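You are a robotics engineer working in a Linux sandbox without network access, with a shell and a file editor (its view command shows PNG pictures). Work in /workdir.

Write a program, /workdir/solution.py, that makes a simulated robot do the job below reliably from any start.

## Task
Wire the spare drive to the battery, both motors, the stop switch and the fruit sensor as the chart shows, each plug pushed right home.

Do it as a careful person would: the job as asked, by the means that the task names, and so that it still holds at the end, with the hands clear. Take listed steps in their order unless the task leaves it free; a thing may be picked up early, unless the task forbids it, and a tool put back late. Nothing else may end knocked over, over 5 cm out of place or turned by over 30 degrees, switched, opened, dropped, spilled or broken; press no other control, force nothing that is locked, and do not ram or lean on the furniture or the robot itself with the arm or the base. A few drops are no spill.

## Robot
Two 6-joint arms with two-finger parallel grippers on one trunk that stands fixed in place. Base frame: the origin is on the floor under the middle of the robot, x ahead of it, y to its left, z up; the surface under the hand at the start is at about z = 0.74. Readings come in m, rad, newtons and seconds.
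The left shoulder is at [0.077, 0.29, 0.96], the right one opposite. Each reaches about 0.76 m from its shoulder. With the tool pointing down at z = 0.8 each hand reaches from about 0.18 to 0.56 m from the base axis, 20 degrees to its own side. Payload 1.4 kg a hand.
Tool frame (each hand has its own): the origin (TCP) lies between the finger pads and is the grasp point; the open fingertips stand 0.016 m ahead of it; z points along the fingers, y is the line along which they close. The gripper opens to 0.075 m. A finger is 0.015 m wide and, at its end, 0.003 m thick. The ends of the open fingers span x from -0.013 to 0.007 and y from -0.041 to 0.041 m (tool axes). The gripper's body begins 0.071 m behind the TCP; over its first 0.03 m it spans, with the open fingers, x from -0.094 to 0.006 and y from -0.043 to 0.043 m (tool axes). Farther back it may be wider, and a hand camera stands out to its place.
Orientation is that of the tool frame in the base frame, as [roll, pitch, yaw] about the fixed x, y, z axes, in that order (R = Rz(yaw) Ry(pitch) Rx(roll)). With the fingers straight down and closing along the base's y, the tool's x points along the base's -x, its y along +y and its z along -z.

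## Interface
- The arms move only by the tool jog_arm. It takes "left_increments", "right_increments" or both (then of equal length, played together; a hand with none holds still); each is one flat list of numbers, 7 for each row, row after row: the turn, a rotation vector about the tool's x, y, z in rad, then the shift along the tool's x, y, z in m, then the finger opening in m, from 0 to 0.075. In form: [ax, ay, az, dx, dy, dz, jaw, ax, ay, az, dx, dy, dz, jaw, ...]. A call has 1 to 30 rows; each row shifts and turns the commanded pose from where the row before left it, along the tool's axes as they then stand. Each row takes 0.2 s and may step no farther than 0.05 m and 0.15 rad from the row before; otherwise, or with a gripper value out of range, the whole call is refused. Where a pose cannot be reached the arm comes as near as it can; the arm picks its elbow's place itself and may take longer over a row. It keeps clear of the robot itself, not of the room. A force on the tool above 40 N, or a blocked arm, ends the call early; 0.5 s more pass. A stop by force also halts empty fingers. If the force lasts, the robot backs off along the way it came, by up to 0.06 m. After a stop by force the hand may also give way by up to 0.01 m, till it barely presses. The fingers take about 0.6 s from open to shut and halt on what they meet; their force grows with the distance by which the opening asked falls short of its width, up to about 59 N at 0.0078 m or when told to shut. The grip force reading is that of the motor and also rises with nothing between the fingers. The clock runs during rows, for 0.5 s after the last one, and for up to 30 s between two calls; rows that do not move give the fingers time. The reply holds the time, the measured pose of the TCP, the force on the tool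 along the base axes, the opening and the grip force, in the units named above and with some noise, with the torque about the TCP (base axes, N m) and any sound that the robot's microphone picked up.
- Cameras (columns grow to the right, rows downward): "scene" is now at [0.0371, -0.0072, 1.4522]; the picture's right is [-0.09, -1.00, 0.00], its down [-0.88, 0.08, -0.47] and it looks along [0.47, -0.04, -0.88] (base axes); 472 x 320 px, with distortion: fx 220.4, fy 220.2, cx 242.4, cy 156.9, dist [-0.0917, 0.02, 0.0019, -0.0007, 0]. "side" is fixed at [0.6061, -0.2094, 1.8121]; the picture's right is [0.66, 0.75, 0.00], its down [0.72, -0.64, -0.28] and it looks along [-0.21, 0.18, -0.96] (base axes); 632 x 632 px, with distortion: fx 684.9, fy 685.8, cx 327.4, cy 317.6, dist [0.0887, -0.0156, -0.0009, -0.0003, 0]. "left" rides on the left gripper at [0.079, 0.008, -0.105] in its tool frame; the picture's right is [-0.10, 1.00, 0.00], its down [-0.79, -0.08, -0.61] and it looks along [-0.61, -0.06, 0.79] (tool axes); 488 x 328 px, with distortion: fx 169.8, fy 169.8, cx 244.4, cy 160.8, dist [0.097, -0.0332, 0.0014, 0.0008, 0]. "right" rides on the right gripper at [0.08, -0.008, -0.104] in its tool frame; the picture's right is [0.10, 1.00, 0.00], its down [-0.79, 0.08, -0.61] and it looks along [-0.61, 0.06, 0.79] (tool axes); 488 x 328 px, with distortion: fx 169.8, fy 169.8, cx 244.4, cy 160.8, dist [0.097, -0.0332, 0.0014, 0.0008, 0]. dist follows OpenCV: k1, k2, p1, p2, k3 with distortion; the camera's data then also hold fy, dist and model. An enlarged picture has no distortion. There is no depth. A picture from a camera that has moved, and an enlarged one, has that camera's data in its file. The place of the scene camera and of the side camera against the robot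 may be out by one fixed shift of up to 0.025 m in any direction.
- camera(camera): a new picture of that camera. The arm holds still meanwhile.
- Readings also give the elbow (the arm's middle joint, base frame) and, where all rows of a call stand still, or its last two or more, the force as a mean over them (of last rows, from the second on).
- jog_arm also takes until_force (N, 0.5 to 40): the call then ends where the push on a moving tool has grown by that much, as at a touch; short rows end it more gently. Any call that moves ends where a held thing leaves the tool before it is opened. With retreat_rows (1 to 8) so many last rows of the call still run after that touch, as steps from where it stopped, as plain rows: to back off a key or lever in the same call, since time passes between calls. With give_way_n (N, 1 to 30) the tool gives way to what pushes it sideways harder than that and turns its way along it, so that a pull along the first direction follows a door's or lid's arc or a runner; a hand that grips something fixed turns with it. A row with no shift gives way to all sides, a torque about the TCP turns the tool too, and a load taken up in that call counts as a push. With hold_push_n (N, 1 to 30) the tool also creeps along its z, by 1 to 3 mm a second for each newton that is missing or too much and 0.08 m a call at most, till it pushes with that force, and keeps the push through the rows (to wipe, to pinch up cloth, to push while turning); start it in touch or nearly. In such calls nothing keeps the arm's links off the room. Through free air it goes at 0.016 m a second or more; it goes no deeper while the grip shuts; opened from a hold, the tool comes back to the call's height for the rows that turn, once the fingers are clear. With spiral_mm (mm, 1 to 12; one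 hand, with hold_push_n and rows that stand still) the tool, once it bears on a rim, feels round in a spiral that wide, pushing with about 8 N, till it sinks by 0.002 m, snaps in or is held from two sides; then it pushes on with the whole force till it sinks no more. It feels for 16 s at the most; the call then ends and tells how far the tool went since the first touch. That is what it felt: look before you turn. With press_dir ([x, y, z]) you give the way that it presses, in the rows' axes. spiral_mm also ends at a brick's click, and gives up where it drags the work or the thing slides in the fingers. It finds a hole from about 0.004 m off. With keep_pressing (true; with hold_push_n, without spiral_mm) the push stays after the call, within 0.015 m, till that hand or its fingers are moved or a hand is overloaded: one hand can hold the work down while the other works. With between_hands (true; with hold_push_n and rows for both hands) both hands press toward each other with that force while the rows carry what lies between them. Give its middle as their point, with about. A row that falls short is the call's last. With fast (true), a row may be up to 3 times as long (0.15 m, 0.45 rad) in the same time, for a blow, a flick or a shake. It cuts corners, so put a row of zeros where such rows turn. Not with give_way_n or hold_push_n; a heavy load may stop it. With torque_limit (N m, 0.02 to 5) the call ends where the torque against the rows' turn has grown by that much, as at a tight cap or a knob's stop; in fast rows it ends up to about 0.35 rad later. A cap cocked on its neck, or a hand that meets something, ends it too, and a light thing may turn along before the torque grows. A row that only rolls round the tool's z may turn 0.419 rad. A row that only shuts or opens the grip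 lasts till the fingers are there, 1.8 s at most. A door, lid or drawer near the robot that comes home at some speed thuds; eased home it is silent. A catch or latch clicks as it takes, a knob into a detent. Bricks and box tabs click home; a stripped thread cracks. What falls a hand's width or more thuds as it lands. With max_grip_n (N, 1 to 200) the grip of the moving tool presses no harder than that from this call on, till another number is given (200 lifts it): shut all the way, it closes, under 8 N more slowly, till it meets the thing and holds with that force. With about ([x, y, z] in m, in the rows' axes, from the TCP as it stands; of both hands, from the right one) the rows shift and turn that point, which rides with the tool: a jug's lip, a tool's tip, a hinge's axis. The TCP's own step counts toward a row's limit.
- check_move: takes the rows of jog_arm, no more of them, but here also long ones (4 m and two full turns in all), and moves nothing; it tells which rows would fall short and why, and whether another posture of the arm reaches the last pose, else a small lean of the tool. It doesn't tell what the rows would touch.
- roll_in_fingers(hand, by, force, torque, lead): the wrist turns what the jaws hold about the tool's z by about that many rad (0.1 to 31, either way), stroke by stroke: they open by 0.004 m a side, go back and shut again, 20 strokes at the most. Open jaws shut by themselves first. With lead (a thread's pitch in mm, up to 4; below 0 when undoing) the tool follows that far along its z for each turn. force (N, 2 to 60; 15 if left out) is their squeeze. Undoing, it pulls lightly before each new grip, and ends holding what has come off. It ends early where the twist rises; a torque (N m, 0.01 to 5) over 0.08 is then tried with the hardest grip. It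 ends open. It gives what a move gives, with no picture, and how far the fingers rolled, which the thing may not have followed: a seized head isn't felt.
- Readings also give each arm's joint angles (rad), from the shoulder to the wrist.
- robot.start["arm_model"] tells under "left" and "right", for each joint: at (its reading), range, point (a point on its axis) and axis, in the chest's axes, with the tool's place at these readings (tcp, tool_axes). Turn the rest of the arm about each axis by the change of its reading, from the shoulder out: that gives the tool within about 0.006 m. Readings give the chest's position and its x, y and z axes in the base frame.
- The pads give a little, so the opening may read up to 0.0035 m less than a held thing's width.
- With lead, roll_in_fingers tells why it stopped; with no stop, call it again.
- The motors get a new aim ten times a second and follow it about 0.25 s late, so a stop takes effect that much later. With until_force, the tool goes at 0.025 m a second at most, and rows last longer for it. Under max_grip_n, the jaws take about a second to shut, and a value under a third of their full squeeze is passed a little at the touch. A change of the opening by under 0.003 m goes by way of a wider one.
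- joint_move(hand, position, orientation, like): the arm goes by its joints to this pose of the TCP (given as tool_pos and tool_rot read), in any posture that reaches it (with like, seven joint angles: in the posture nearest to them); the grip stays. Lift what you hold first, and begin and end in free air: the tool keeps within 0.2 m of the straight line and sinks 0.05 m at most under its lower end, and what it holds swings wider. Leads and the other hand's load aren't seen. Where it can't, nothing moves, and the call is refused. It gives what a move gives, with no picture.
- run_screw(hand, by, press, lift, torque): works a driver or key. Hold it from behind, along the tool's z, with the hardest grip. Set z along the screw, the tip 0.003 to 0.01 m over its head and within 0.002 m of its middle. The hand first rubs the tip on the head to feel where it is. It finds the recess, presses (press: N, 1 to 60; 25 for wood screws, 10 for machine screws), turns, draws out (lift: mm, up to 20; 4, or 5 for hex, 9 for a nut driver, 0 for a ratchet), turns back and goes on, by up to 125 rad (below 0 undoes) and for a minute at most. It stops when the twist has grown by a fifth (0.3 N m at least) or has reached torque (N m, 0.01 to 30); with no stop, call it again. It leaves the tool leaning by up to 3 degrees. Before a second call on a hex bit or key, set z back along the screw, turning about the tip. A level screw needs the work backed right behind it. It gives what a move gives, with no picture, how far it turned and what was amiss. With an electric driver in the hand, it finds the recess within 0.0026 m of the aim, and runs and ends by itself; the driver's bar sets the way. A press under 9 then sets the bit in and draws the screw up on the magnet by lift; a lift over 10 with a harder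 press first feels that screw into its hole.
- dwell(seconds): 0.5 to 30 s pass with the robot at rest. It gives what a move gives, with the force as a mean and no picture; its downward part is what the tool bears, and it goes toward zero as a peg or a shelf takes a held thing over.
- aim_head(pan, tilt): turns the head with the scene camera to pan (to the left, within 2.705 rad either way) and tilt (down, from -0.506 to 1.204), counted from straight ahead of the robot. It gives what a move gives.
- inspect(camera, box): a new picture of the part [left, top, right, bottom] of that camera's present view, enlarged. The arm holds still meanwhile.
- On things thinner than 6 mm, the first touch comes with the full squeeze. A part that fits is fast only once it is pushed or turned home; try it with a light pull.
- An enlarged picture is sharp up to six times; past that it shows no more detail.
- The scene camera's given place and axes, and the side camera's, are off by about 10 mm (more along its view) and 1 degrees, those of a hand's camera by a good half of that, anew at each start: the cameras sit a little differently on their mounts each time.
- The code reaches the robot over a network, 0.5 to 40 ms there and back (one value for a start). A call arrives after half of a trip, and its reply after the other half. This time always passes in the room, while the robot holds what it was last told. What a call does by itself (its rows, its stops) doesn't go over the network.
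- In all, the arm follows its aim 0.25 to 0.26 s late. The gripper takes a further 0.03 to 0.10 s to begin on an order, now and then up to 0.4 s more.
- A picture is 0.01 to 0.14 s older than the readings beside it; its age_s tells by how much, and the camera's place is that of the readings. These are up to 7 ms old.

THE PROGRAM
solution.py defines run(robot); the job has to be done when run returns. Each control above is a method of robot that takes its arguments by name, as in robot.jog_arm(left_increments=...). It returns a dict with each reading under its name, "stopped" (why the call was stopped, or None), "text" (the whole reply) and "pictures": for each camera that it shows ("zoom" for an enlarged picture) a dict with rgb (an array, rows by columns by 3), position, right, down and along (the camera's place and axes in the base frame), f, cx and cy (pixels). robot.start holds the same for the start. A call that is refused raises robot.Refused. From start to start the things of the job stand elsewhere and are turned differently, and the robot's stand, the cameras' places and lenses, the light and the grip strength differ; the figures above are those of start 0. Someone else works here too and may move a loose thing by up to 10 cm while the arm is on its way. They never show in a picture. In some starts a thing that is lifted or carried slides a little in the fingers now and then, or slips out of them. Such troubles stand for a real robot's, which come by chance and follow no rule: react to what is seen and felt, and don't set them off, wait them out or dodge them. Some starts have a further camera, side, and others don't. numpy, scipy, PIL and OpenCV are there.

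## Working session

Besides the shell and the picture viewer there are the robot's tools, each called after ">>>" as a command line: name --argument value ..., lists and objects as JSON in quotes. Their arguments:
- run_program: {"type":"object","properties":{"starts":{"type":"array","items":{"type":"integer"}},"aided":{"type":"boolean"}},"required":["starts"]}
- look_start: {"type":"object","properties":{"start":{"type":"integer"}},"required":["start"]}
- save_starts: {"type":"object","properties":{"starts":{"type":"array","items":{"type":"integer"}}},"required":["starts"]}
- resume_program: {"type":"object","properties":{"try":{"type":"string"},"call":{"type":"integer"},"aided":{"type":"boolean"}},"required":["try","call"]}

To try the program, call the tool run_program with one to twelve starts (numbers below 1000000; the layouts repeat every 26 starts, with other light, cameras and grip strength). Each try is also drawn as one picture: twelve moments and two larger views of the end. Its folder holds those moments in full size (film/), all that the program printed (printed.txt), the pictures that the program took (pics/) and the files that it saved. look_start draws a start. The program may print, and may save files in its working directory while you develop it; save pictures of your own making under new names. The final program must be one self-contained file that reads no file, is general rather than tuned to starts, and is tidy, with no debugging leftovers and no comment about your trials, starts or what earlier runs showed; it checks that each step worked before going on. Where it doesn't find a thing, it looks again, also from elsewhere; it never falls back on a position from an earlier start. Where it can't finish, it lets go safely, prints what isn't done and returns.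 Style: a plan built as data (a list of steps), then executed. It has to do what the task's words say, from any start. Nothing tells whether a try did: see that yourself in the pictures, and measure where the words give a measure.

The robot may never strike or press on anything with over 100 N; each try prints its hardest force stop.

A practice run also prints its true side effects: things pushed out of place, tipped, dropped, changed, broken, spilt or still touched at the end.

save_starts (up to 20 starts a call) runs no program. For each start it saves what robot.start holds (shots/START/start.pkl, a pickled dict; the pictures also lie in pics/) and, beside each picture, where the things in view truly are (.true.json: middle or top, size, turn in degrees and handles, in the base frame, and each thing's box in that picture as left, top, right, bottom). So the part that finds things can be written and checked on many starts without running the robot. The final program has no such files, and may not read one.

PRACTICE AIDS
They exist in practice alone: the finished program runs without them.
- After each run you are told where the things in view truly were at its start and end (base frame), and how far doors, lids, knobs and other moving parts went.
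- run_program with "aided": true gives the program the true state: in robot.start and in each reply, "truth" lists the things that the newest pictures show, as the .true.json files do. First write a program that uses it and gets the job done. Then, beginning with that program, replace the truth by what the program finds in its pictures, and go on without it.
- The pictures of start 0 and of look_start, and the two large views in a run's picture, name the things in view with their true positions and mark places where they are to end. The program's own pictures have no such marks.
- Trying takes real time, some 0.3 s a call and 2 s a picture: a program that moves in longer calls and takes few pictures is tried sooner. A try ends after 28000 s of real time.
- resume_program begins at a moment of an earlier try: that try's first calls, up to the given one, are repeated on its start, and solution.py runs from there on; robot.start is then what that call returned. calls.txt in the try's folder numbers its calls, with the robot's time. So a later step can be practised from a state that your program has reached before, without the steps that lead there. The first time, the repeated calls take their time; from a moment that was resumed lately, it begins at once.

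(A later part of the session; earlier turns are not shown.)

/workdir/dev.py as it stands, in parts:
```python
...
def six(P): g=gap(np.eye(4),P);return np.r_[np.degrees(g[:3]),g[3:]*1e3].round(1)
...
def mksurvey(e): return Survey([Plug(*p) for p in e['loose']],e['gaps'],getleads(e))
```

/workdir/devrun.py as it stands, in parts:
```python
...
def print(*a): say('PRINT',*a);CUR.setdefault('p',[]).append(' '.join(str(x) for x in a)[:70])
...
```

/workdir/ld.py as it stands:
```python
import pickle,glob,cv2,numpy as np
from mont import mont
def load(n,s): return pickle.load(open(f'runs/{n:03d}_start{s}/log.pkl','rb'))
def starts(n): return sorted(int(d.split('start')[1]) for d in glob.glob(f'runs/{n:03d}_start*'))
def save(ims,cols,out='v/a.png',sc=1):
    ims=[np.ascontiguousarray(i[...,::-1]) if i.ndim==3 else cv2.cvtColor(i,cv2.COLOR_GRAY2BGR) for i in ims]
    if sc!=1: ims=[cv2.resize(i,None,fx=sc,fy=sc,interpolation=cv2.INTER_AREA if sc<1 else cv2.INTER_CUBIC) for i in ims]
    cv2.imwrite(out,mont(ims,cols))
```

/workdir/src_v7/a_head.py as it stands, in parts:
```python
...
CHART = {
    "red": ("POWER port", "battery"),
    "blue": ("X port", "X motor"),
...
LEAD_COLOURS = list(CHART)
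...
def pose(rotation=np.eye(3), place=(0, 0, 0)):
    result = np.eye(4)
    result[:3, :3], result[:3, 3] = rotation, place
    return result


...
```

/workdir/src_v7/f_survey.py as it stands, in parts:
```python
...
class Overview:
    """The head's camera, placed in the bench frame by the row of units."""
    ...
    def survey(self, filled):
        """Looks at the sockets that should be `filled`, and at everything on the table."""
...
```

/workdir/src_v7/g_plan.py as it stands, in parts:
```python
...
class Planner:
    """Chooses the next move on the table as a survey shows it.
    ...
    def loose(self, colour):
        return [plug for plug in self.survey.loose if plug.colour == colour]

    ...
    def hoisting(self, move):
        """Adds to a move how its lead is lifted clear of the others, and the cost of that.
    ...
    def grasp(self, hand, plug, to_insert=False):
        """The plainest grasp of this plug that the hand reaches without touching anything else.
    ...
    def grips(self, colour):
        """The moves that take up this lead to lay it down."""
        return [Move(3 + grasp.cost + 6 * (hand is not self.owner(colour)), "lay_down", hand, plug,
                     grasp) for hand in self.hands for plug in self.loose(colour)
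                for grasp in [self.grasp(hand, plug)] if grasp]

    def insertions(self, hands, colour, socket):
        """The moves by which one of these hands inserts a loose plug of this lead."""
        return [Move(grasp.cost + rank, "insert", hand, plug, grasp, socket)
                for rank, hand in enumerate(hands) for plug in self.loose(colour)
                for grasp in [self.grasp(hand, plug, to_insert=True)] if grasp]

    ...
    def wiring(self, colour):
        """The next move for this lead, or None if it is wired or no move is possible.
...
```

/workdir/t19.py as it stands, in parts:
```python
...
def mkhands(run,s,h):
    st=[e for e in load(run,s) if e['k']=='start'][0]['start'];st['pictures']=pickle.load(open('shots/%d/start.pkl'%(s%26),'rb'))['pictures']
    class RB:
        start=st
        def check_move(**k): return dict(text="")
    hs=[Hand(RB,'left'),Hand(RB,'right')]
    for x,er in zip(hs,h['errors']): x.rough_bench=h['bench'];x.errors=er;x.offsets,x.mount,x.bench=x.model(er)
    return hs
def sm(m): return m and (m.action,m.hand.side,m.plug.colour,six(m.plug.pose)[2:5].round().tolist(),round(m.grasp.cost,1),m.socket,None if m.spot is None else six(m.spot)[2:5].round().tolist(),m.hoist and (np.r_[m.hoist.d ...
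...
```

View /workdir/v/a.png

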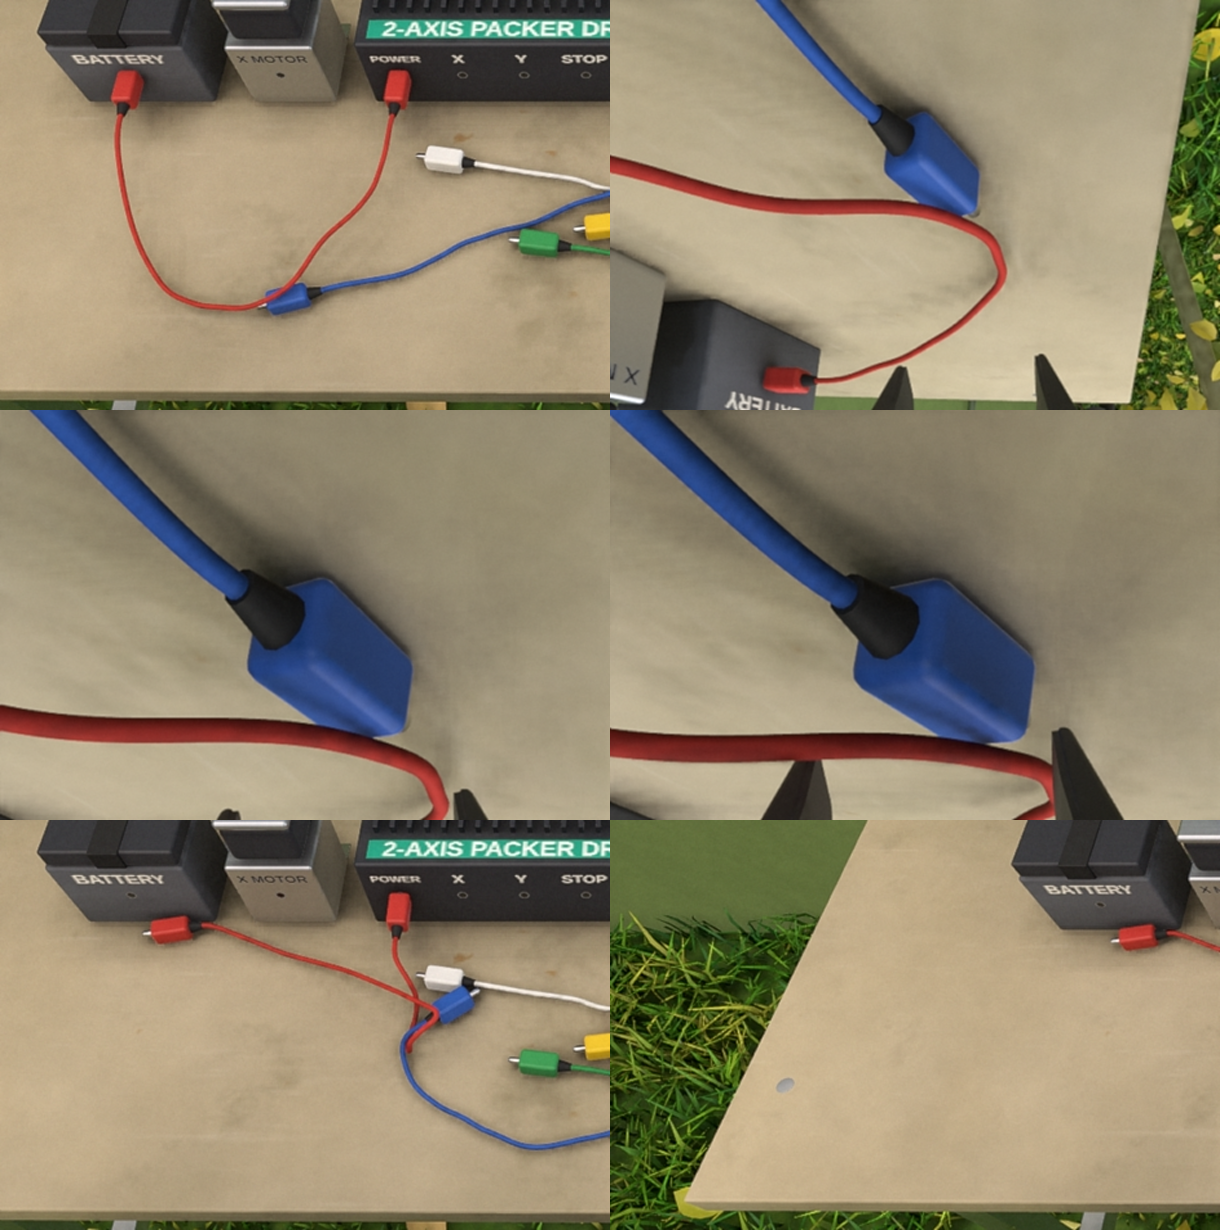

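```bash
cd /workdir && cat t19.py dev.py | cut -c1-200; ls runs/041_start5214/pics | head -20
```

```text
from dev import *
import sys
D=pickle.load(open('t24.pkl','rb'))
def mkhands(run,s,h):
    st=[e for e in load(run,s) if e['k']=='start'][0]['start'];st['pictures']=pickle.load(open('shots/%d/start.pkl'%(s%26),'rb'))['pictures']
    class RB:
        start=st
        def check_move(**k): return dict(text="")
    hs=[Hand(RB,'left'),Hand(RB,'right')]
    for x,er in zip(hs,h['errors']): x.rough_bench=h['bench'];x.errors=er;x.offsets,x.mount,x.bench=x.model(er)
    return hs
def sm(m): return m and (m.action,m.hand.side,m.plug.colour,six(m.plug.pose)[2:5].round().tolist(),round(m.grasp.cost,1),m.socket,None if m.spot is None else six(m.spot)[2:5].round().tolist(),m.hoist 
def dry(m):
    h=m.hand;w=Worker(m,set());w.held=inv(squared(m.grasp));T=grasp_pose(m.plug.pose,m.grasp)
    h.motors=h.solve(T,h.chain.rest)[0];h.lead=np.zeros(6);out=[]
    goals=[];mv=Hand.move
    def move(*g,rest=2):
        q=h.angles;wp=wr=wj=0
        for a,b in zip((h.tool,*g),g):
            for st in stages(a,b,.09,.03):
                q2=h.solve(st,q,turn_weight=.06)[0];wj=max(wj,abs(q2-q).max());q=q2;h.motors=q;e=gap(st,h.tool);wp=max(wp,norm(e[3:]));wr=max(wr,norm(e[:3]))
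        out.append('%.0fmm %.0fdeg step %.2f'%(wp*1e3,np.degrees(wr),wj))
    h.move=move
    w.carry(shift(CLEAR_OF_ROW,SOCKETS[m.socket].place[1],CARRY_HEIGHT) if m.socket else shift(z=CARRY_HEIGHT)@m.spot);del h.move
    return out
if __name__=='__main__':
  for s,(lo,leads,h) in D.items():
    hs=mkhands(21,s,h);P=Planner(hs,Survey([Plug(*p) for p in lo],{},leads),[],[]);print(s,h['bench'][:2,3])
    for line in CHART[:2]+CHART[4:]:
        t=time.time();m=P.wiring(*line) if line[0]!='green' else P.fetching(*line);print('  ',line[0],*(sm(m) or [None]),'%.1fs'%(time.time()-t),m and dry(m))
import glob,pickle,time
exec(''.join(open(f).read() for f in sorted(glob.glob('/workdir/src/[a-h]_*.py'))))
from ld import *
np.set_printoptions(precision=4, suppress=True, linewidth=170)
def mkview(p):
    p=dict(p)
    if 'dist' in p:
        K=np.array([[p['f'],0,p['cx']],[0,p['fy'],p['cy']],[0,0,1]]);K2=K.copy();K2[1,1]=K[0,0]
        v0=cv2.undistort(np.full(p['rgb'].shape[:2],255,np.uint8),K,np.array(p['dist']),None,K2)
        p['rgb']=cv2.undistort(p['rgb'],K,np.array(p['dist']),None,K2)
        v=View(p);v.blind[cv2.erode(v0,np.ones((9,9)))<255]=1;return v
    return View(p)
def toolpose(st,side): return pose(Rotation.from_euler('xyz',st[side+'_tool_rot']).as_matrix(),st[side+'_tool_pos'])
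def maskfingers(v,jaw,mount):
    parts=[[(x,s*(jaw/2+y),z) for x,y,z in [(.007,0,.016),(-.005,0,.016),(.007,.003,.016),(.008,.008,-.01),(.008,0,-.07),(-.07,0,-.06),(.008,.032,-.065),(-.07,.032,-.065)]] for s in(1,-1)]
    parts.append([(x,y,z) for x in(-.09,.008) for y in(-.07,.07) for z in(-.06,-.12)])
    for p in parts: v.mask_out(apply(inv(mount),p),0.02)
def drawrow(v,T):
    im=v.rgb.astype(np.uint8).copy();im[v.blind>0]//=2
    for p in v.pixels(apply(inv(T),sight_outlines(v,T,.002).points)): cv2.circle(im,tuple(int(round(a)) for a in p),0,(255,0,255),-1)
    for s in SOCKETS.values():
        p=v.pixels(apply(inv(T),s.place));cv2.circle(im,tuple(int(round(a)) for a in p),1,(0,255,0),-1)
    return im
def rdeg(A,B): return np.degrees(Rotation.from_matrix(A[:3,:3]@B[:3,:3].T).as_rotvec()).round(1)
def ev(e):
    v=View.__new__(View);v.rgb=cv2.imdecode(e['jpg'],1)[...,::-1].astype(np.float32);v.f=e['f'];v.centre=e['centre'];v.blind=cv2.imdecode(e['blind'],0);return v
def drawplug(v,P,im=None,col=(255,0,255),k=2):
    if im is None: im=cv2.resize(v.rgb.astype(np.uint8),None,fx=k,fy=k,interpolation=cv2.INTER_CUBIC)
    for part in plug_outlines(inv(P)[:3,3]):
        for p in v.pixels(apply(P,part[0])): cv2.circle(im,tuple(int(round((a+.5)*k-.5)) for a in p),1,col,-1)
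    return im
def crop(im,v,P,k=2,r=150):
    c=(v.pixels(P[:3,3])*k).astype(int);im=np.pad(im,((r,r),(r,r),(0,0)));c=np.clip(c,0,np.array(im.shape[1::-1])-2*r)
    return im[c[1]:c[1]+2*r,c[0]:c[0]+2*r]
def six(P): g=gap(np.eye(4),P);return np.r_[np.degrees(g[:3]),g[3:]*1e3].round(1)
def topview(e,k=1.3,label=True):
    X=np.arange(0.06,-0.28,-0.001/k);Y=np.arange(0.6,-0.6,-0.001/k);im=np.zeros((len(X),len(Y),3),np.uint8)
    vs=[ev(v) for v in e['views']]
    for v,cols in zip(vs[::-1],np.array_split(np.arange(len(Y)),len(vs))):
        P=np.stack(np.broadcast_arrays(X[:,None],Y[cols][None],0.008),-1);im[:,cols]=sample(v.rgb,v.pixels(apply(inv(e['place']),P)))
    px=lambda p:(int((0.6-p[1])*1000*k),int((0.06-p[0])*1000*k))
    for c,P,cov in e['loose']:
        q=apply(P,[(.015,.011,0),(.028,0,0),(.015,-.011,0),(-.015,-.011,0),(-.015,.011,0)]);cv2.polylines(im,[np.array([px(p) for p in q])],True,(255,0,255),1)
    if label: cv2.putText(im,str(e["n"]),(5,20),0,.7,(255,255,255),2)
    return im
def mkcolours(tint):
    class V:
        rgb=np.ones((4,4,3),np.float32)*np.array(tint*TABLE_RGB,np.float32)
        def pixels(s,p): return p[...,:2]*0+1
        def shows(s,p): return np.ones(p.shape[:-1],bool)
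    return Colours(V(),np.eye(4))
def resurvey(e,C):
    found=[]
    for v,strip in zip(e['views'],STRIPS):
        v=ev(v);found+=spot_plugs(v,e['place'],C.maps(v.rgb),strip)
    return found
def getleads(e): return {k:(cv2.imdecode(v,0)/255).astype(np.float32) for k,v in e['leads'].items()}
def mksurvey(e): return Survey([Plug(*p) for p in e['loose']],e['gaps'],getleads(e))
000_left.json
000_left.png
000_right.json
000_right.png
000_scene.json
000_scene.png
000_side.json
000_side.png
005_zoom.json
005_zoom.png
006_zoom.json
006_zoom.png
007_zoom.json
007_zoom.png
008_zoom.json
008_zoom.png
012_zoom.json
012_zoom.png
013_zoom.json
013_zoom.png
```

```bash
cd /workdir && cat > t51.py <<'E'
# replays surveys of a run without dev log from its saved pictures
from t19 import *
import json
def pic(run,s,n):
    d='runs/%03d_start%d/pics/'%(run,s);j=json.load(open(d+'%03d_zoom.json'%n));j['rgb']=cv2.imread(d+'%03d_zoom.png'%n)[...,::-1];return j
class Fake:
    def __init__(s,run,st):
        s.run,s.st=run,st;s.start=pickle.load(open('shots/%d/start.pkl'%(st%26),'rb'));s.q=[5,6,7,8]
    def aim_head(s,**k): pass
    def inspect(s,**k): return dict(pictures=dict(zoom=pic(s.run,s.st,s.q.pop(0))))
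def replay(run,s,first,filled,ref):
    R=Fake(run,s);ov=Overview(R);R.q=list(range(first,first+9));sv=ov.survey(filled)
    h=dict([e for e in load(*ref) if e['k']=='hands'][0]);hs=mkhands(*ref,h)
    return sv,hs
if __name__=='__main__':
    sv,hs=replay(41,5214,230,{'battery','POWER port'},(34,3134))
    print(sv.gaps)
    for p in sv.loose: print(p.colour,six(p.pose),p.covered)
    P=Planner(hs,sv,['red','red','green'],[])
    for m in P.insertions([hs[0]],'blue','X port')+P.grips('blue'):
        m=P.hoisting(m);print(m.action,m.hand.side,six(m.plug.pose),m.grasp.cost,m.cost,six(m.grasp.tool),m.hoist)
    print(sm(P.wiring('blue')))
E
python t51.py
```

```text
{'POWER port': np.float64(-6.598382818989723e-05), 'battery': np.float64(-0.0005053139836548315)}
blue [   5.4   -9.4  -81.9  -10.  -259.1    8.3] []
green [   4.5   -9.5  -90.7 -177.6 -478.5    7.8] []
green [  -0.8  -10.3   82.2 -136.2  -16.3    7.7] []
blue [  -5.8  -18.3  106.6 -184.4  169.6    8.1] [0.012 0.014 0.022 0.024]
yellow [   8.8    8.1   98.2 -121.9  -66.     8.6] []
white [  0.8  -4.5  82.7 -60.3  64.1   7.7] []
yellow [  -6.6    1.9  -74.6  -18.6 -519.5    8.5] []
white [  -2.8   -4.8  -92.3 -131.8 -395.2    7.8] []
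insert left [  -5.8  -18.3  106.6 -184.4  169.6    8.1] 2.7 2.7 [ 31.5 138.5 -27.8  -7.8   4.5  13.7] Hoist(draw=np.float64(0.0), foot=array([-0.115, -0.258,  0.   ]), drags=set(), landing=None)
lay_down left [  -5.8  -18.3  106.6 -184.4  169.6    8.1] 2.7 5.7 [ 31.5 138.5 -27.8  -7.8   4.5  13.7] Hoist(draw=np.float64(0.0), foot=array([-0.115, -0.258,  0.   ]), drags=set(), landing=None)
lay_down right [  -5.8  -18.3  106.6 -184.4  169.6    8.1] 3.9 12.9 [-45.  127.6 -15.   -7.8  -4.5  16.8] Hoist(draw=np.float64(0.0), foot=array([-0.115, -0.258,  0.   ]), drags=set(), landing=None)
('insert', 'left', 'blue', [107.0, -184.0, 170.0], np.float64(2.7), 'X port', [-90.0, -120.0, 60.0], [0.0, -258.0, -120.0, 480.0])
```

```bash
cd /workdir && grep -h "PRINT Setback" runs/03[46]_*/log.txt | sed 's/^[0-9]* PRINT Setback with the [a-z]* lead: //' | cut -c1-60 | sed 's/red\|blue\|yellow\|white\|green/C/' | sort | uniq -c; grep -H "out of reach" runs/03[46]_*/log.txt | cut -c1-260; python - <<'E'
import glob,json
for s in (5201,):
  fs=sorted(glob.glob('/workdir/runs/041_start%d/pics/*_zoom.json'%s),key=lambda f:int(f.split('/')[-1].split('_')[0]))
  out=[];prev=None
  for f in fs:
    n=int(f.split('/')[-1].split('_')[0]);j=json.load(open(f));p=j['position']
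    if n<95: continue
    k='S' if p[2]>1.4 else 'h'
    if k!=prev: out.append('\n'+k if k=='S' else ' |')
    out.append(' %d'%n if k=='S' else ' %d(%d,%d,%d)'%(n,p[0]*1e3,p[1]*1e3,p[2]*1e3));prev=k
  print(''.join(out))
E
```

```text
      1 stopped in row 1 (right hand): the force on the tool passed 
      1 stopped in row 3 (left hand): the arm was blocked; the comma
      2 stopped in row 3 (left hand): the force on the tool passed i
      2 stopped in row 3 (right hand): the force on the tool passed 
      3 the fingers did not shut on the C plug alone.
      1 the right arm falls short.
runs/034_start3122/log.txt:126    TEXT right hand out of reach, approached as far as the arm can: row 1 (row 1: the arm can't take that pose from this posture; short by 0.0 m and 0.052 rad)
runs/034_start3124/log.txt:64    TEXT left hand out of reach, approached as far as the arm can: row 28 (row 28: joint 4 at its end (1 is at the shoulder); short by 0.009 m and 0.017 rad)
runs/034_start3126/log.txt:63    TEXT left hand out of reach, approached as far as the arm can: row 26 (row 26: joint 4 at its end (1 is at the shoulder); short by 0.019 m and 0.035 rad)
runs/034_start3128/log.txt:55    TEXT left hand out of reach, approached as far as the arm can: row 25 (row 25: joint 4 at its end (1 is at the shoulder); short by 0.028 m and 0.0 rad)
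runs/034_start3129/log.txt:185    TEXT right hand out of reach, approached as far as the arm can: row 26 (row 26: joint 4 at its end (1 is at the shoulder); short by 0.027 m and 0.052 rad)
runs/034_start3134/log.txt:181    TEXT right hand out of reach, approached as far as the arm can: row 26 (row 26: joint 4 at its end (1 is at the shoulder); short by 0.009 m and 0.017 rad)
runs/034_start3136/log.txt:65    TEXT left hand out of reach, approached as far as the arm can: row 27 (row 27: joint 4 at its end (1 is at the shoulder); short by 0.01 m and 0.0 rad)
runs/034_start3145/log.txt:109    TEXT right hand out of reach, approached as far as the arm can: row 27 (row 27: joint 4 at its end (1 is at the shoulder); short by 0.017 m and 0.035 rad)
runs/034_start3145/log.txt:145    TEXT right hand out of reach, approached as far as the arm can: row 27 (row 27: joint 4 at its end (1 is at the shoulder); short by 0.018 m and 0.0 rad)
runs/034_start3145/log.txt:184    TEXT right hand out of reach, approached as far as the arm can: row 25 (row 25: joint 4 at its end (1 is at the shoulder); short by 0.027 m and 0.0 rad)
runs/036_start4172/log.txt:116    TEXT right hand out of reach, approached as far as the arm can: row 22 (row 22: joint 4 at its end (1 is at the shoulder); short by 0.017 m and 0.0 rad)
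runs/036_start4172/log.txt:152    TEXT right hand out of reach, approached as far as the arm can: row 24 (row 24: joint 4 at its end (1 is at the shoulder); short by 0.027 m and 0.035 rad)
runs/036_start4177/log.txt:220    TEXT right hand out of reach, approached as far as the arm can: row 27 (row 27: joint 4 at its end (1 is at the shoulder); short by 0.027 m and 0.0 rad)
runs/036_start4178/log.txt:63    TEXT left hand out of reach, approached as far as the arm can: row 25 (row 25: joint 4 at its end (1 is at the shoulder); short by 0.018 m and 0.035 rad)
runs/036_start4178/log.txt:107    TEXT right hand out of reach, approached as far as the arm can: row 21 (row 21: joint 4 at its end (1 is at the shoulder); short by 0.009 m and 0.0 rad)
runs/036_start4178/log.txt:180    TEXT right hand out of reach, approached as far as the arm can: row 23 (row 23: joint 4 at its end (1 is at the shoulder); short by 0.018 m and 0.035 rad)
runs/036_start4179/log.txt:24    TEXT left hand out of reach, approached as far as the arm can: row 27 (row 27: joint 4 at its end (1 is at the shoulder); short by 0.01 m and 0.0 rad)
 | 95(228,-263,881) 96(228,-262,881) 97(228,-262,881)
S 100 101 102 103 | 114(323,150,863) 116(327,146,813) 119(325,143,801) 129(263,3,856) 131(300,0,825) 132(300,0,825) 136(314,2,822) 137(314,2,822) 142(323,0,822) 144(327,1,823)
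S 152 153 154 155 | 161(307,252,874) 165(311,247,811) 167(311,246,801) 173(262,224,852) 175(299,226,816) 176(300,226,816) 180(318,226,819) 181(318,226,819) 184(326,228,820) 186(329,225,819)
S 193 194 195 196 | 209(343,-284,853) 211(343,-300,821) 214(343,-299,809)
S 229 230 231 232 247 248 249 250 251 | 262(204,-137,851) 266(206,-136,828) 271(206,-139,814) 283(264,-47,860) 285(296,-48,830) 286(296,-48,830) 291(311,-49,830) 292(311,-49,830) 296(321,-48,829) 298(324,-48,830)
S 305 306 307 308 | 315(280,174,851) 318(286,172,813) 321(285,167,799) 331(258,100,854) 333(295,100,819) 334(295,100,819) 338(314,101,820) 339(314,101,820) 351(320,100,822) 353(324,104,819) 356(292,103,816) 357(292,103,816) 361(315,100,822) 362(315,100,822) 366(322,101,820) 368(326,102,820)
S 375 376 377 378 | 387(333,-28,847) 392(338,-39,817) 398(334,-38,807)
S 412 413 414 415 | 426(257,-311,839) 430(257,-326,818) 432(255,-323,803) 444(265,-112,855) 446(300,-106,820) 447(300,-106,820) 451(320,-105,823) 452(320,-105,823) 456(329,-105,822) 458(331,-105,823)
S 465 466 467 468 | 474(316,-361,851) 477(303,-385,823) 479(300,-388,811)
S 485 486 487 488 489 | 497(442,-368,845) 500(420,-375,822) 502(416,-373,810)
S 515 516 517 518 519 | 527(433,-382,849) 530(418,-383,822) 535(418,-380,807) 541(269,-309,866) 543(301,-306,827) 544(301,-306,827) 548(322,-306,830) 549(322,-306,830) 554(330,-307,830) 556(333,-308,829)
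S 562 563 564 565 | 575(343,-365,849) 577(343,-380,823) 579(341,-380,808)
S 587 588 589 590 591 | 602(377,-375,847) 604(371,-391,822) 606(370,-388,809) 614(266,-164,858) 616(301,-158,824) 617(301,-158,824) 621(322,-155,827) 622(322,-155,827) 625(328,-156,826) 627(331,-156,826)
S 633 634 635 636 | 642(282,-381,849) 645(294,-382,815) 648(299,-379,801)
S 659 660 661 662 663 | 669(277,-366,844) 672(288,-372,819) 675(288,-372,806) 682(263,-410,856) 684(299,-404,825) 685(299,-404,825) 689(323,-403,827) 690(323,-403,827) 694(331,-403,824) 696(332,-405,824)
S 702 703 704 705 | 716(384,-405,851) 718(377,-419,815) 720(382,-418,803) 729(265,-214,854) 731(301,-206,820) 732(301,-206,820) 736(321,-207,823) 737(321,-207,823) 742(329,-207,822) 744(332,-209,822)
S 750 751 752 753 | 760(279,-452,857) 763(281,-463,816) 765(285,-456,805) 770(263,-502,858) 772(301,-494,822) 773(301,-494,822) 777(321,-495,823) 778(321,-495,823) 782(331,-494,822) 784(333,-494,822)
S 790 791 792 793
```

```bash
cd /workdir && python - <<'E'
import cv2,numpy as np
ims=[]
for n in (465,477,479,485,500,502,562,577,579,633,645,648):
    im=cv2.imread('runs/041_start5201/pics/%03d_zoom.png'%n);im=cv2.resize(im,(488,328));cv2.putText(im,str(n),(5,20),0,.7,(255,255,255),2);ims.append(im)
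cv2.imwrite('v/a.png',np.vstack([np.hstack(ims[i:i+3]) for i in range(0,12,3)]))
E
```

```text
(no output)
```

View /workdir/v/a.png

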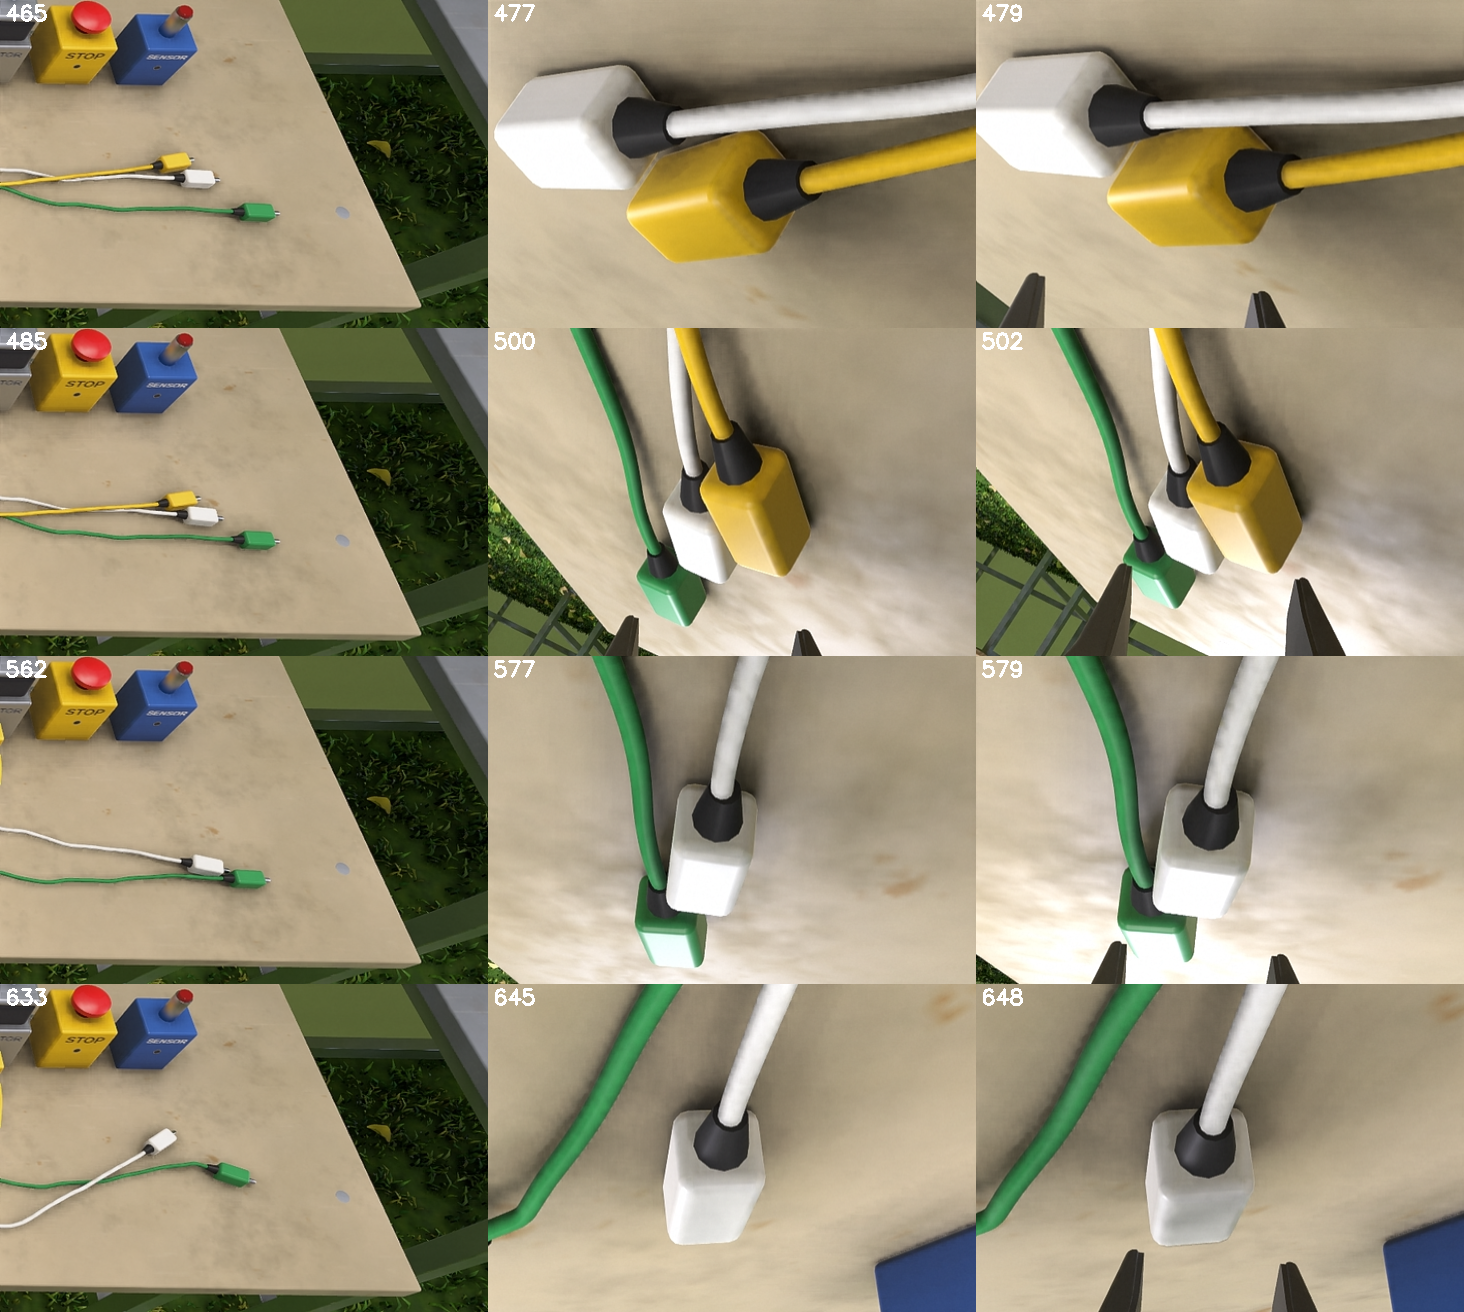

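```bash
cd /workdir && cat > t52.py <<'E'
import glob,sys
d='/workdir/runs/%03d_start%s/'%(int(sys.argv[1]),sys.argv[2])
pics=sorted(int(f.split('/')[-1].split('_')[0]) for f in glob.glob(d+'pics/*_zoom.json'))
C=[l.split() for l in open(d+'calls.txt')];ins=[c for c in C if c[3]=='inspect']
assert len(ins)==len(pics),(len(ins),len(pics))
for n in map(int,sys.argv[3:]):
    c=int(ins[pics.index(n)][0]);print(n,' '.join('%s:%s:%s'%(x[0],x[1],x[3][:3]) for x in C[c-1:c+12]))
E
python t52.py 41 5201 648 579 502 479 214
cat > solution.py <<'E'
import cv2
def run(robot):
    s=robot.start
    print({k:v for k,v in s.items() if k.startswith('right_') or k in('stopped',)})
    r=robot.inspect(camera='right',box=[150,100,340,260]);cv2.imwrite('w.png',r['pictures']['zoom']['rgb'][...,::-1])
E
```

```text
648 600:700.3:ins 601:701.9:jog 602:703.0:jog 603:704.1:jog 604:705.3:jog 605:706.4:jog 606:707.7:jog 607:708.8:jog 608:710.1:jog 609:711.2:jog 610:716.8:jog 611:716.8:ins 612:716.8:ins
579 534:623.0:ins 535:624.7:jog 536:625.6:jog 537:626.9:jog 538:628.2:jog 539:634.8:jog 540:635.7:jog 541:635.7:ins 542:635.7:ins 543:635.7:ins 544:635.7:ins 545:635.9:ins 546:637.1:che
502 459:538.7:ins 460:540.3:jog 461:541.4:jog 462:542.6:jog 463:543.8:jog 464:544.9:jog 465:546.2:jog 466:547.3:jog 467:548.4:jog 468:549.7:jog 469:551.0:jog 470:557.6:jog 471:558.5:jog
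479 437:513.9:ins 438:515.6:jog 439:516.9:jog 440:518.2:jog 441:519.5:jog 442:524.9:jog 443:524.9:ins 444:524.9:ins 445:524.9:ins 446:524.9:ins 447:525.3:ins 448:526.2:che 449:526.2:che
214 188:205.2:ins 189:206.9:jog 190:208.2:jog 191:210.1:jog 192:216.7:jog 193:222.2:jog 194:228.5:jog 195:229.6:jog 196:232.3:jog 197:233.7:jog 198:235.0:jog 199:240.9:jog 200:240.9:ins
```

>>> resume_program --try "041_start5201" --call 606

```text
start 5201: the program ran to its end; ended at 708 s after 1 calls; force stops 1, the hardest at 40 N; side effects: white lead a is still touched; picture: runs/042_start5201/film.png
truly, at the start (base frame, m): red lead middle [0.313, 0.052, 0.743]; red plug middle [0.365, 0.278, 0.748], turned 89.0 degrees; red plug middle [0.261, -0.175, 0.748], turned 48.0 degrees; blue lead middle [0.363, -0.195, 0.743]; blue plug middle [0.374, 0.038, 0.748], turned 41.0 degrees; blue plug middle [0.352, -0.427, 0.748], turned 121.0 degrees; yellow lead middle [0.28, -0.224, 0.743]; yellow plug middle [0.289, 0.008, 0.748], turned 86.0 degrees; yellow plug middle [0.271, -0.457, 0.748], turned 110.0 degrees; white lead middle [0.372, -0.277, 0.743]; white plug middle [0.38, -0.044, 0.748], turned 80.0 degrees; white plug middle [0.363, -0.51, 0.748], turned 49.0 degrees; green lead middle [0.415, 0.084, 0.743]; green plug middle [0.418, 0.316, 0.748], turned 64.0 degrees; green plug middle [0.413, -0.149, 0.748], turned 68.0 degrees
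truly, at the end (base frame, m): red lead middle [0.356, 0.11, 0.76]; red plug middle [0.469, 0.001, 0.78], turned -69.0 degrees; red plug middle [0.47, 0.22, 0.78], turned 89.0 degrees; blue lead middle [0.362, -0.009, 0.761]; blue plug middle [0.469, 0.099, 0.78], turned -93.0 degrees; blue plug middle [0.469, -0.051, 0.78], turned -107.0 degrees; yellow lead middle [0.354, -0.198, 0.762]; yellow plug middle [0.47, -0.298, 0.78], turned 91.0 degrees; yellow plug middle [0.469, -0.101, 0.78], turned -54.0 degrees; white lead middle [0.339, -0.274, 0.756]; white plug middle [0.391, -0.466, 0.748], turned 38.0 degrees; white plug middle [0.469, -0.151, 0.78], turned -80.0 degrees; green lead middle [0.343, -0.313, 0.743]; green plug middle [0.347, -0.081, 0.749], turned -101.0 degrees; green plug middle [0.35, -0.542, 0.748], turned -59.0 degrees
{'stopped': None, 'right_tool_pos': [0.3867, -0.4815, 0.7692], 'right_tool_rot': [2.922, 0.735, 2.042], 'right_ft_force': [-0.9, -4.4, 7.9], 'right_mean force': [-0.11, -3.54, 7.45], 'right_moment': [-0.08, -0.02, -0.03], 'right_grip_width': 0.0, 'right_grip_force': 41.5, 'right_joint angles': [-0.463, 0.428, 0.0, 2.498, -0.52, 1.787, 0.469], 'right_elbow': [0.176, -0.358, 1.2001]}
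```

View /workdir/runs/042_start5201/w.png

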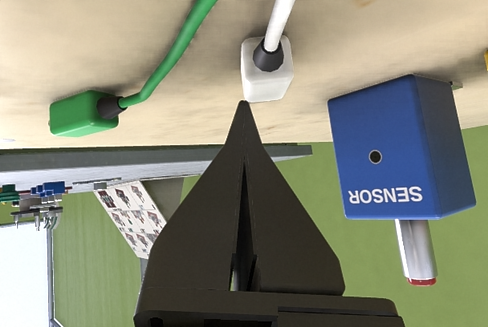

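>>> resume_program --try "041_start5201" --call 601

```text
start 5201: the program ran to its end; ended at 702 s after 1 calls; force stops 1, the hardest at 40 N; side effects: white lead a is still touched; picture: runs/043_start5201/film.png
truly, at the start (base frame, m): red lead middle [0.313, 0.052, 0.743]; red plug middle [0.365, 0.278, 0.748], turned 89.0 degrees; red plug middle [0.261, -0.175, 0.748], turned 48.0 degrees; blue lead middle [0.363, -0.195, 0.743]; blue plug middle [0.374, 0.038, 0.748], turned 41.0 degrees; blue plug middle [0.352, -0.427, 0.748], turned 121.0 degrees; yellow lead middle [0.28, -0.224, 0.743]; yellow plug middle [0.289, 0.008, 0.748], turned 86.0 degrees; yellow plug middle [0.271, -0.457, 0.748], turned 110.0 degrees; white lead middle [0.372, -0.277, 0.743]; white plug middle [0.38, -0.044, 0.748], turned 80.0 degrees; white plug middle [0.363, -0.51, 0.748], turned 49.0 degrees; green lead middle [0.415, 0.084, 0.743]; green plug middle [0.418, 0.316, 0.748], turned 64.0 degrees; green plug middle [0.413, -0.149, 0.748], turned 68.0 degrees
truly, at the end (base frame, m): red lead middle [0.356, 0.11, 0.76]; red plug middle [0.469, 0.001, 0.78], turned -69.0 degrees; red plug middle [0.47, 0.22, 0.78], turned 89.0 degrees; blue lead middle [0.362, -0.009, 0.761]; blue plug middle [0.469, 0.099, 0.78], turned -93.0 degrees; blue plug middle [0.469, -0.051, 0.78], turned -107.0 degrees; yellow lead middle [0.354, -0.198, 0.761]; yellow plug middle [0.47, -0.298, 0.78], turned 91.0 degrees; yellow plug middle [0.469, -0.101, 0.78], turned -53.0 degrees; white lead middle [0.342, -0.279, 0.756]; white plug middle [0.389, -0.478, 0.748], turned 33.0 degrees; white plug middle [0.469, -0.151, 0.78], turned -79.0 degrees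; green lead middle [0.343, -0.313, 0.743]; green plug middle [0.347, -0.081, 0.748], turned -101.0 degrees; green plug middle [0.35, -0.542, 0.748], turned -58.0 degrees
{'stopped': None, 'right_tool_pos': [0.3959, -0.4854, 0.7758], 'right_tool_rot': [2.899, 0.78, 2.02], 'right_ft_force': [-3.0, -0.6, 4.8], 'right_mean force': [-3.83, 1.36, 7.07], 'right_moment': [0.01, 0.1, 0.04], 'right_grip_width': 0.0248, 'right_grip_force': 0.2, 'right_joint angles': [-0.452, 0.429, 0.0, 2.492, -0.562, 1.81, 0.473], 'right_elbow': [0.177, -0.357, 1.2001]}
```

```bash
cat /workdir/runs/041_start5201/pics/648_zoom.json; ls /workdir/runs/041_start5201/pics | grep -v zoom
```

```text
{"position": [0.2994, -0.3799, 0.8017], "right": [0.7584, 0.6435, 0.1036], "down": [0.0233, -0.1857, 0.9823], "along": [0.6514, -0.7425, -0.1558], "f": 793.4, "cx": 234.7, "cy": 328.3, "age_s": 0.107}000_left.json
000_left.png
000_right.json
000_right.png
000_scene.json
000_scene.png
000_side.json
000_side.png
```

```bash
cd /workdir && cat > t53.py <<'E'
from t19 import *
import re,os
best={}
for f in sorted(glob.glob('runs/0*_start*/log.pkl')):
    run,s=map(int,re.findall(r'(\d+)_start(\d+)',f)[0])
    if run>=24: best[s%26]=(run,s)
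for lay,(run,s) in sorted(best.items()):
    L=load(run,s);h=[e for e in L if e['k']=='hands'][0];hs=mkhands(run,s,h)
    e=[e for e in L if e['k']=='survey'][0];sv=mksurvey(e);P=Planner(hs,sv,[],[])
    out=[]
    for c in LEAD_COLOURS[1:3]:
        for p in sorted(P.loose(c),key=lambda p:-p.pose[1,3]):
            g=[P.grasp(x,p) for x in hs]
            out.append('%s(%4d,%4d) %s'%(c[0],p.pose[0,3]*1e3,p.pose[1,3]*1e3,'/'.join('%3.1f'%x.cost if x else ' - ' for x in g)))
    print('%2d'%lay,run,s,' | '.join(out))
E
python t53.py
```

```text
 0 34 3120 b( -33,  30) 2.7/1.9 | b( -70,-434)  - /0.0 | y(-180, 147) 2.7/1.5 | y(-218,-317) 0.0/1.0
 1 36 4161 b(-110, 137) 2.5/0.0 | b(-131,-327)  - /1.5 | y(-195, 108) 4.7/1.5 | y(-213,-357)  - /0.0
 2 34 3122 b( -56,  81)  - /1.5 | b( -47,-384)  - /0.0 | y(-184,  50)  - /1.5 | y(-183,-416)  - /0.0
 3 36 4163 b( -32,  34) 4.9/1.9 | b( -33,-430)  - /1.5 | y(-158, 105) 2.5/0.0 | y(-177,-361)  - /0.0
 4 34 3124 b(-110, 178) 1.5/0.0 | b( -97,-287)  - /0.0 | y(-165,  -2) 5.7/1.5 | y(-208,-466)  - /0.0
 5 36 4165 b( -49,  66) 2.5/0.8 | b( -27,-398)  - /1.9 | y(-165,  67) 3.0/0.0 | y(-194,-398)  - /0.0
 6 34 3126 b( -80,  64) 2.5/0.8 | b( -57,-396)  - /0.0 | y(-174,  92) 2.5/0.0 | y(-160,-374)  - /0.0
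 7 34 3127 b( -47,  38) 1.5/0.8 | b( -21,-426)  - /2.7 | y(-170, 101) 1.9/0.8 | y(-169,-365)  - /0.0
 8 34 3128 b( -36,   4) 3.9/5.9 | b( -28,-460)  - /1.0 | y(-166,  19) 1.5/ -  | y(-200,-445)  - /0.0
 9 34 3129 b( -68, 158) 0.8/0.0 | b( -62,-302) 1.2/0.8 | y(-222,  61) 4.7/1.5 | y(-180,-402)  - /0.0
10 36 4170 b( -33,  77) 2.7/1.9 | b( -55,-387)  - /0.0 | y(-189, -22)  - /0.0 | y(-121,-483)  - /0.0
11 36 4171 b( -61,  60) 1.5/0.0 | b( -62,-405)  - /0.0 | y(-184, 113) 2.7/1.5 | y(-190,-352)  - /0.0
12 36 4172 b( -64, 116) 2.5/0.8 | b( -49,-348)  - /0.0 | y(-201,  12) 3.5/0.0 | y(-156,-452)  - /0.0
13 34 3133 b( -49,  31) 1.5/0.0 | b( -56,-433)  - /0.0 | y(-175, -44)  - /0.0 | y( -84,-501)  - /0.0
14 34 3134 b(-162, 175) 1.0/ -  | b( -10,-259)  - / -  | y(-122, -66) 4.0/2.7 | y( -18,-519)  - /0.0
15 34 3135 b(-180, 174) 0.8/0.8 | b( -65,-275) 1.2/ -  | y(-162, -27) 1.5/0.0 | y(-138,-493)  - / - 
16 34 3136 b( -56,  78)  - /0.0 | b( -50,-386)  - /0.0 | y(-203,  30)  - /0.0 | y(-221,-436)  - /0.0
17 36 4177 b( -42,  -4) 3.0/5.9 | b( -26,-469)  - /1.0 | y( -64, 101) 0.8/ -  | y( -71,-364)  - /0.0
18 36 4178 b( -35, 107)  - /1.9 | b( -80,-356)  - /1.2 | y(-190, 117)  - /0.0 | y(-209,-348)  - /0.8
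19 36 4179 b( -45,  34)  - /0.0 | b( -60,-430)  - /0.0 | y(-166,  16)  - /0.0 | y(-188,-445)  - /0.0
20 36 4180 b( -46,  50) 1.5/0.0 | b( -35,-414)  - /1.2 | y(-103, 130) 0.8/0.0 | y(-161,-331)  - /0.0
21 36 4181 b( -41,  -1) 3.7/0.8 | b(  -2,-464)  - /2.8 | y(-174, 146) 1.5/0.0 | y(-160,-319) 0.0/0.8
22 36 4182 b( -60,  76)  - /1.5 | b( -24,-387)  - /1.9 | y(-166,  75)  - /0.0 | y(-185,-388)  - /0.0
23 27 23 b( -37, 175) 1.5/1.2 | b( -79,-288)  - /1.5 | y(-203,  16)  - /0.0 | y(-155,-447)  - /0.0
24 31 24 b( -28, 121) 2.7/1.9 | b( -55,-342)  - /0.0 | y(-228,  71) 4.2/0.0 | y(-161,-389)  - /0.0
25 34 3145 b( -27,  29) 2.7/1.9 | b( -61,-434)  - /0.0 | y(-187,  95) 3.7/1.5 | y(-168,-370) 1.2/0.8
```

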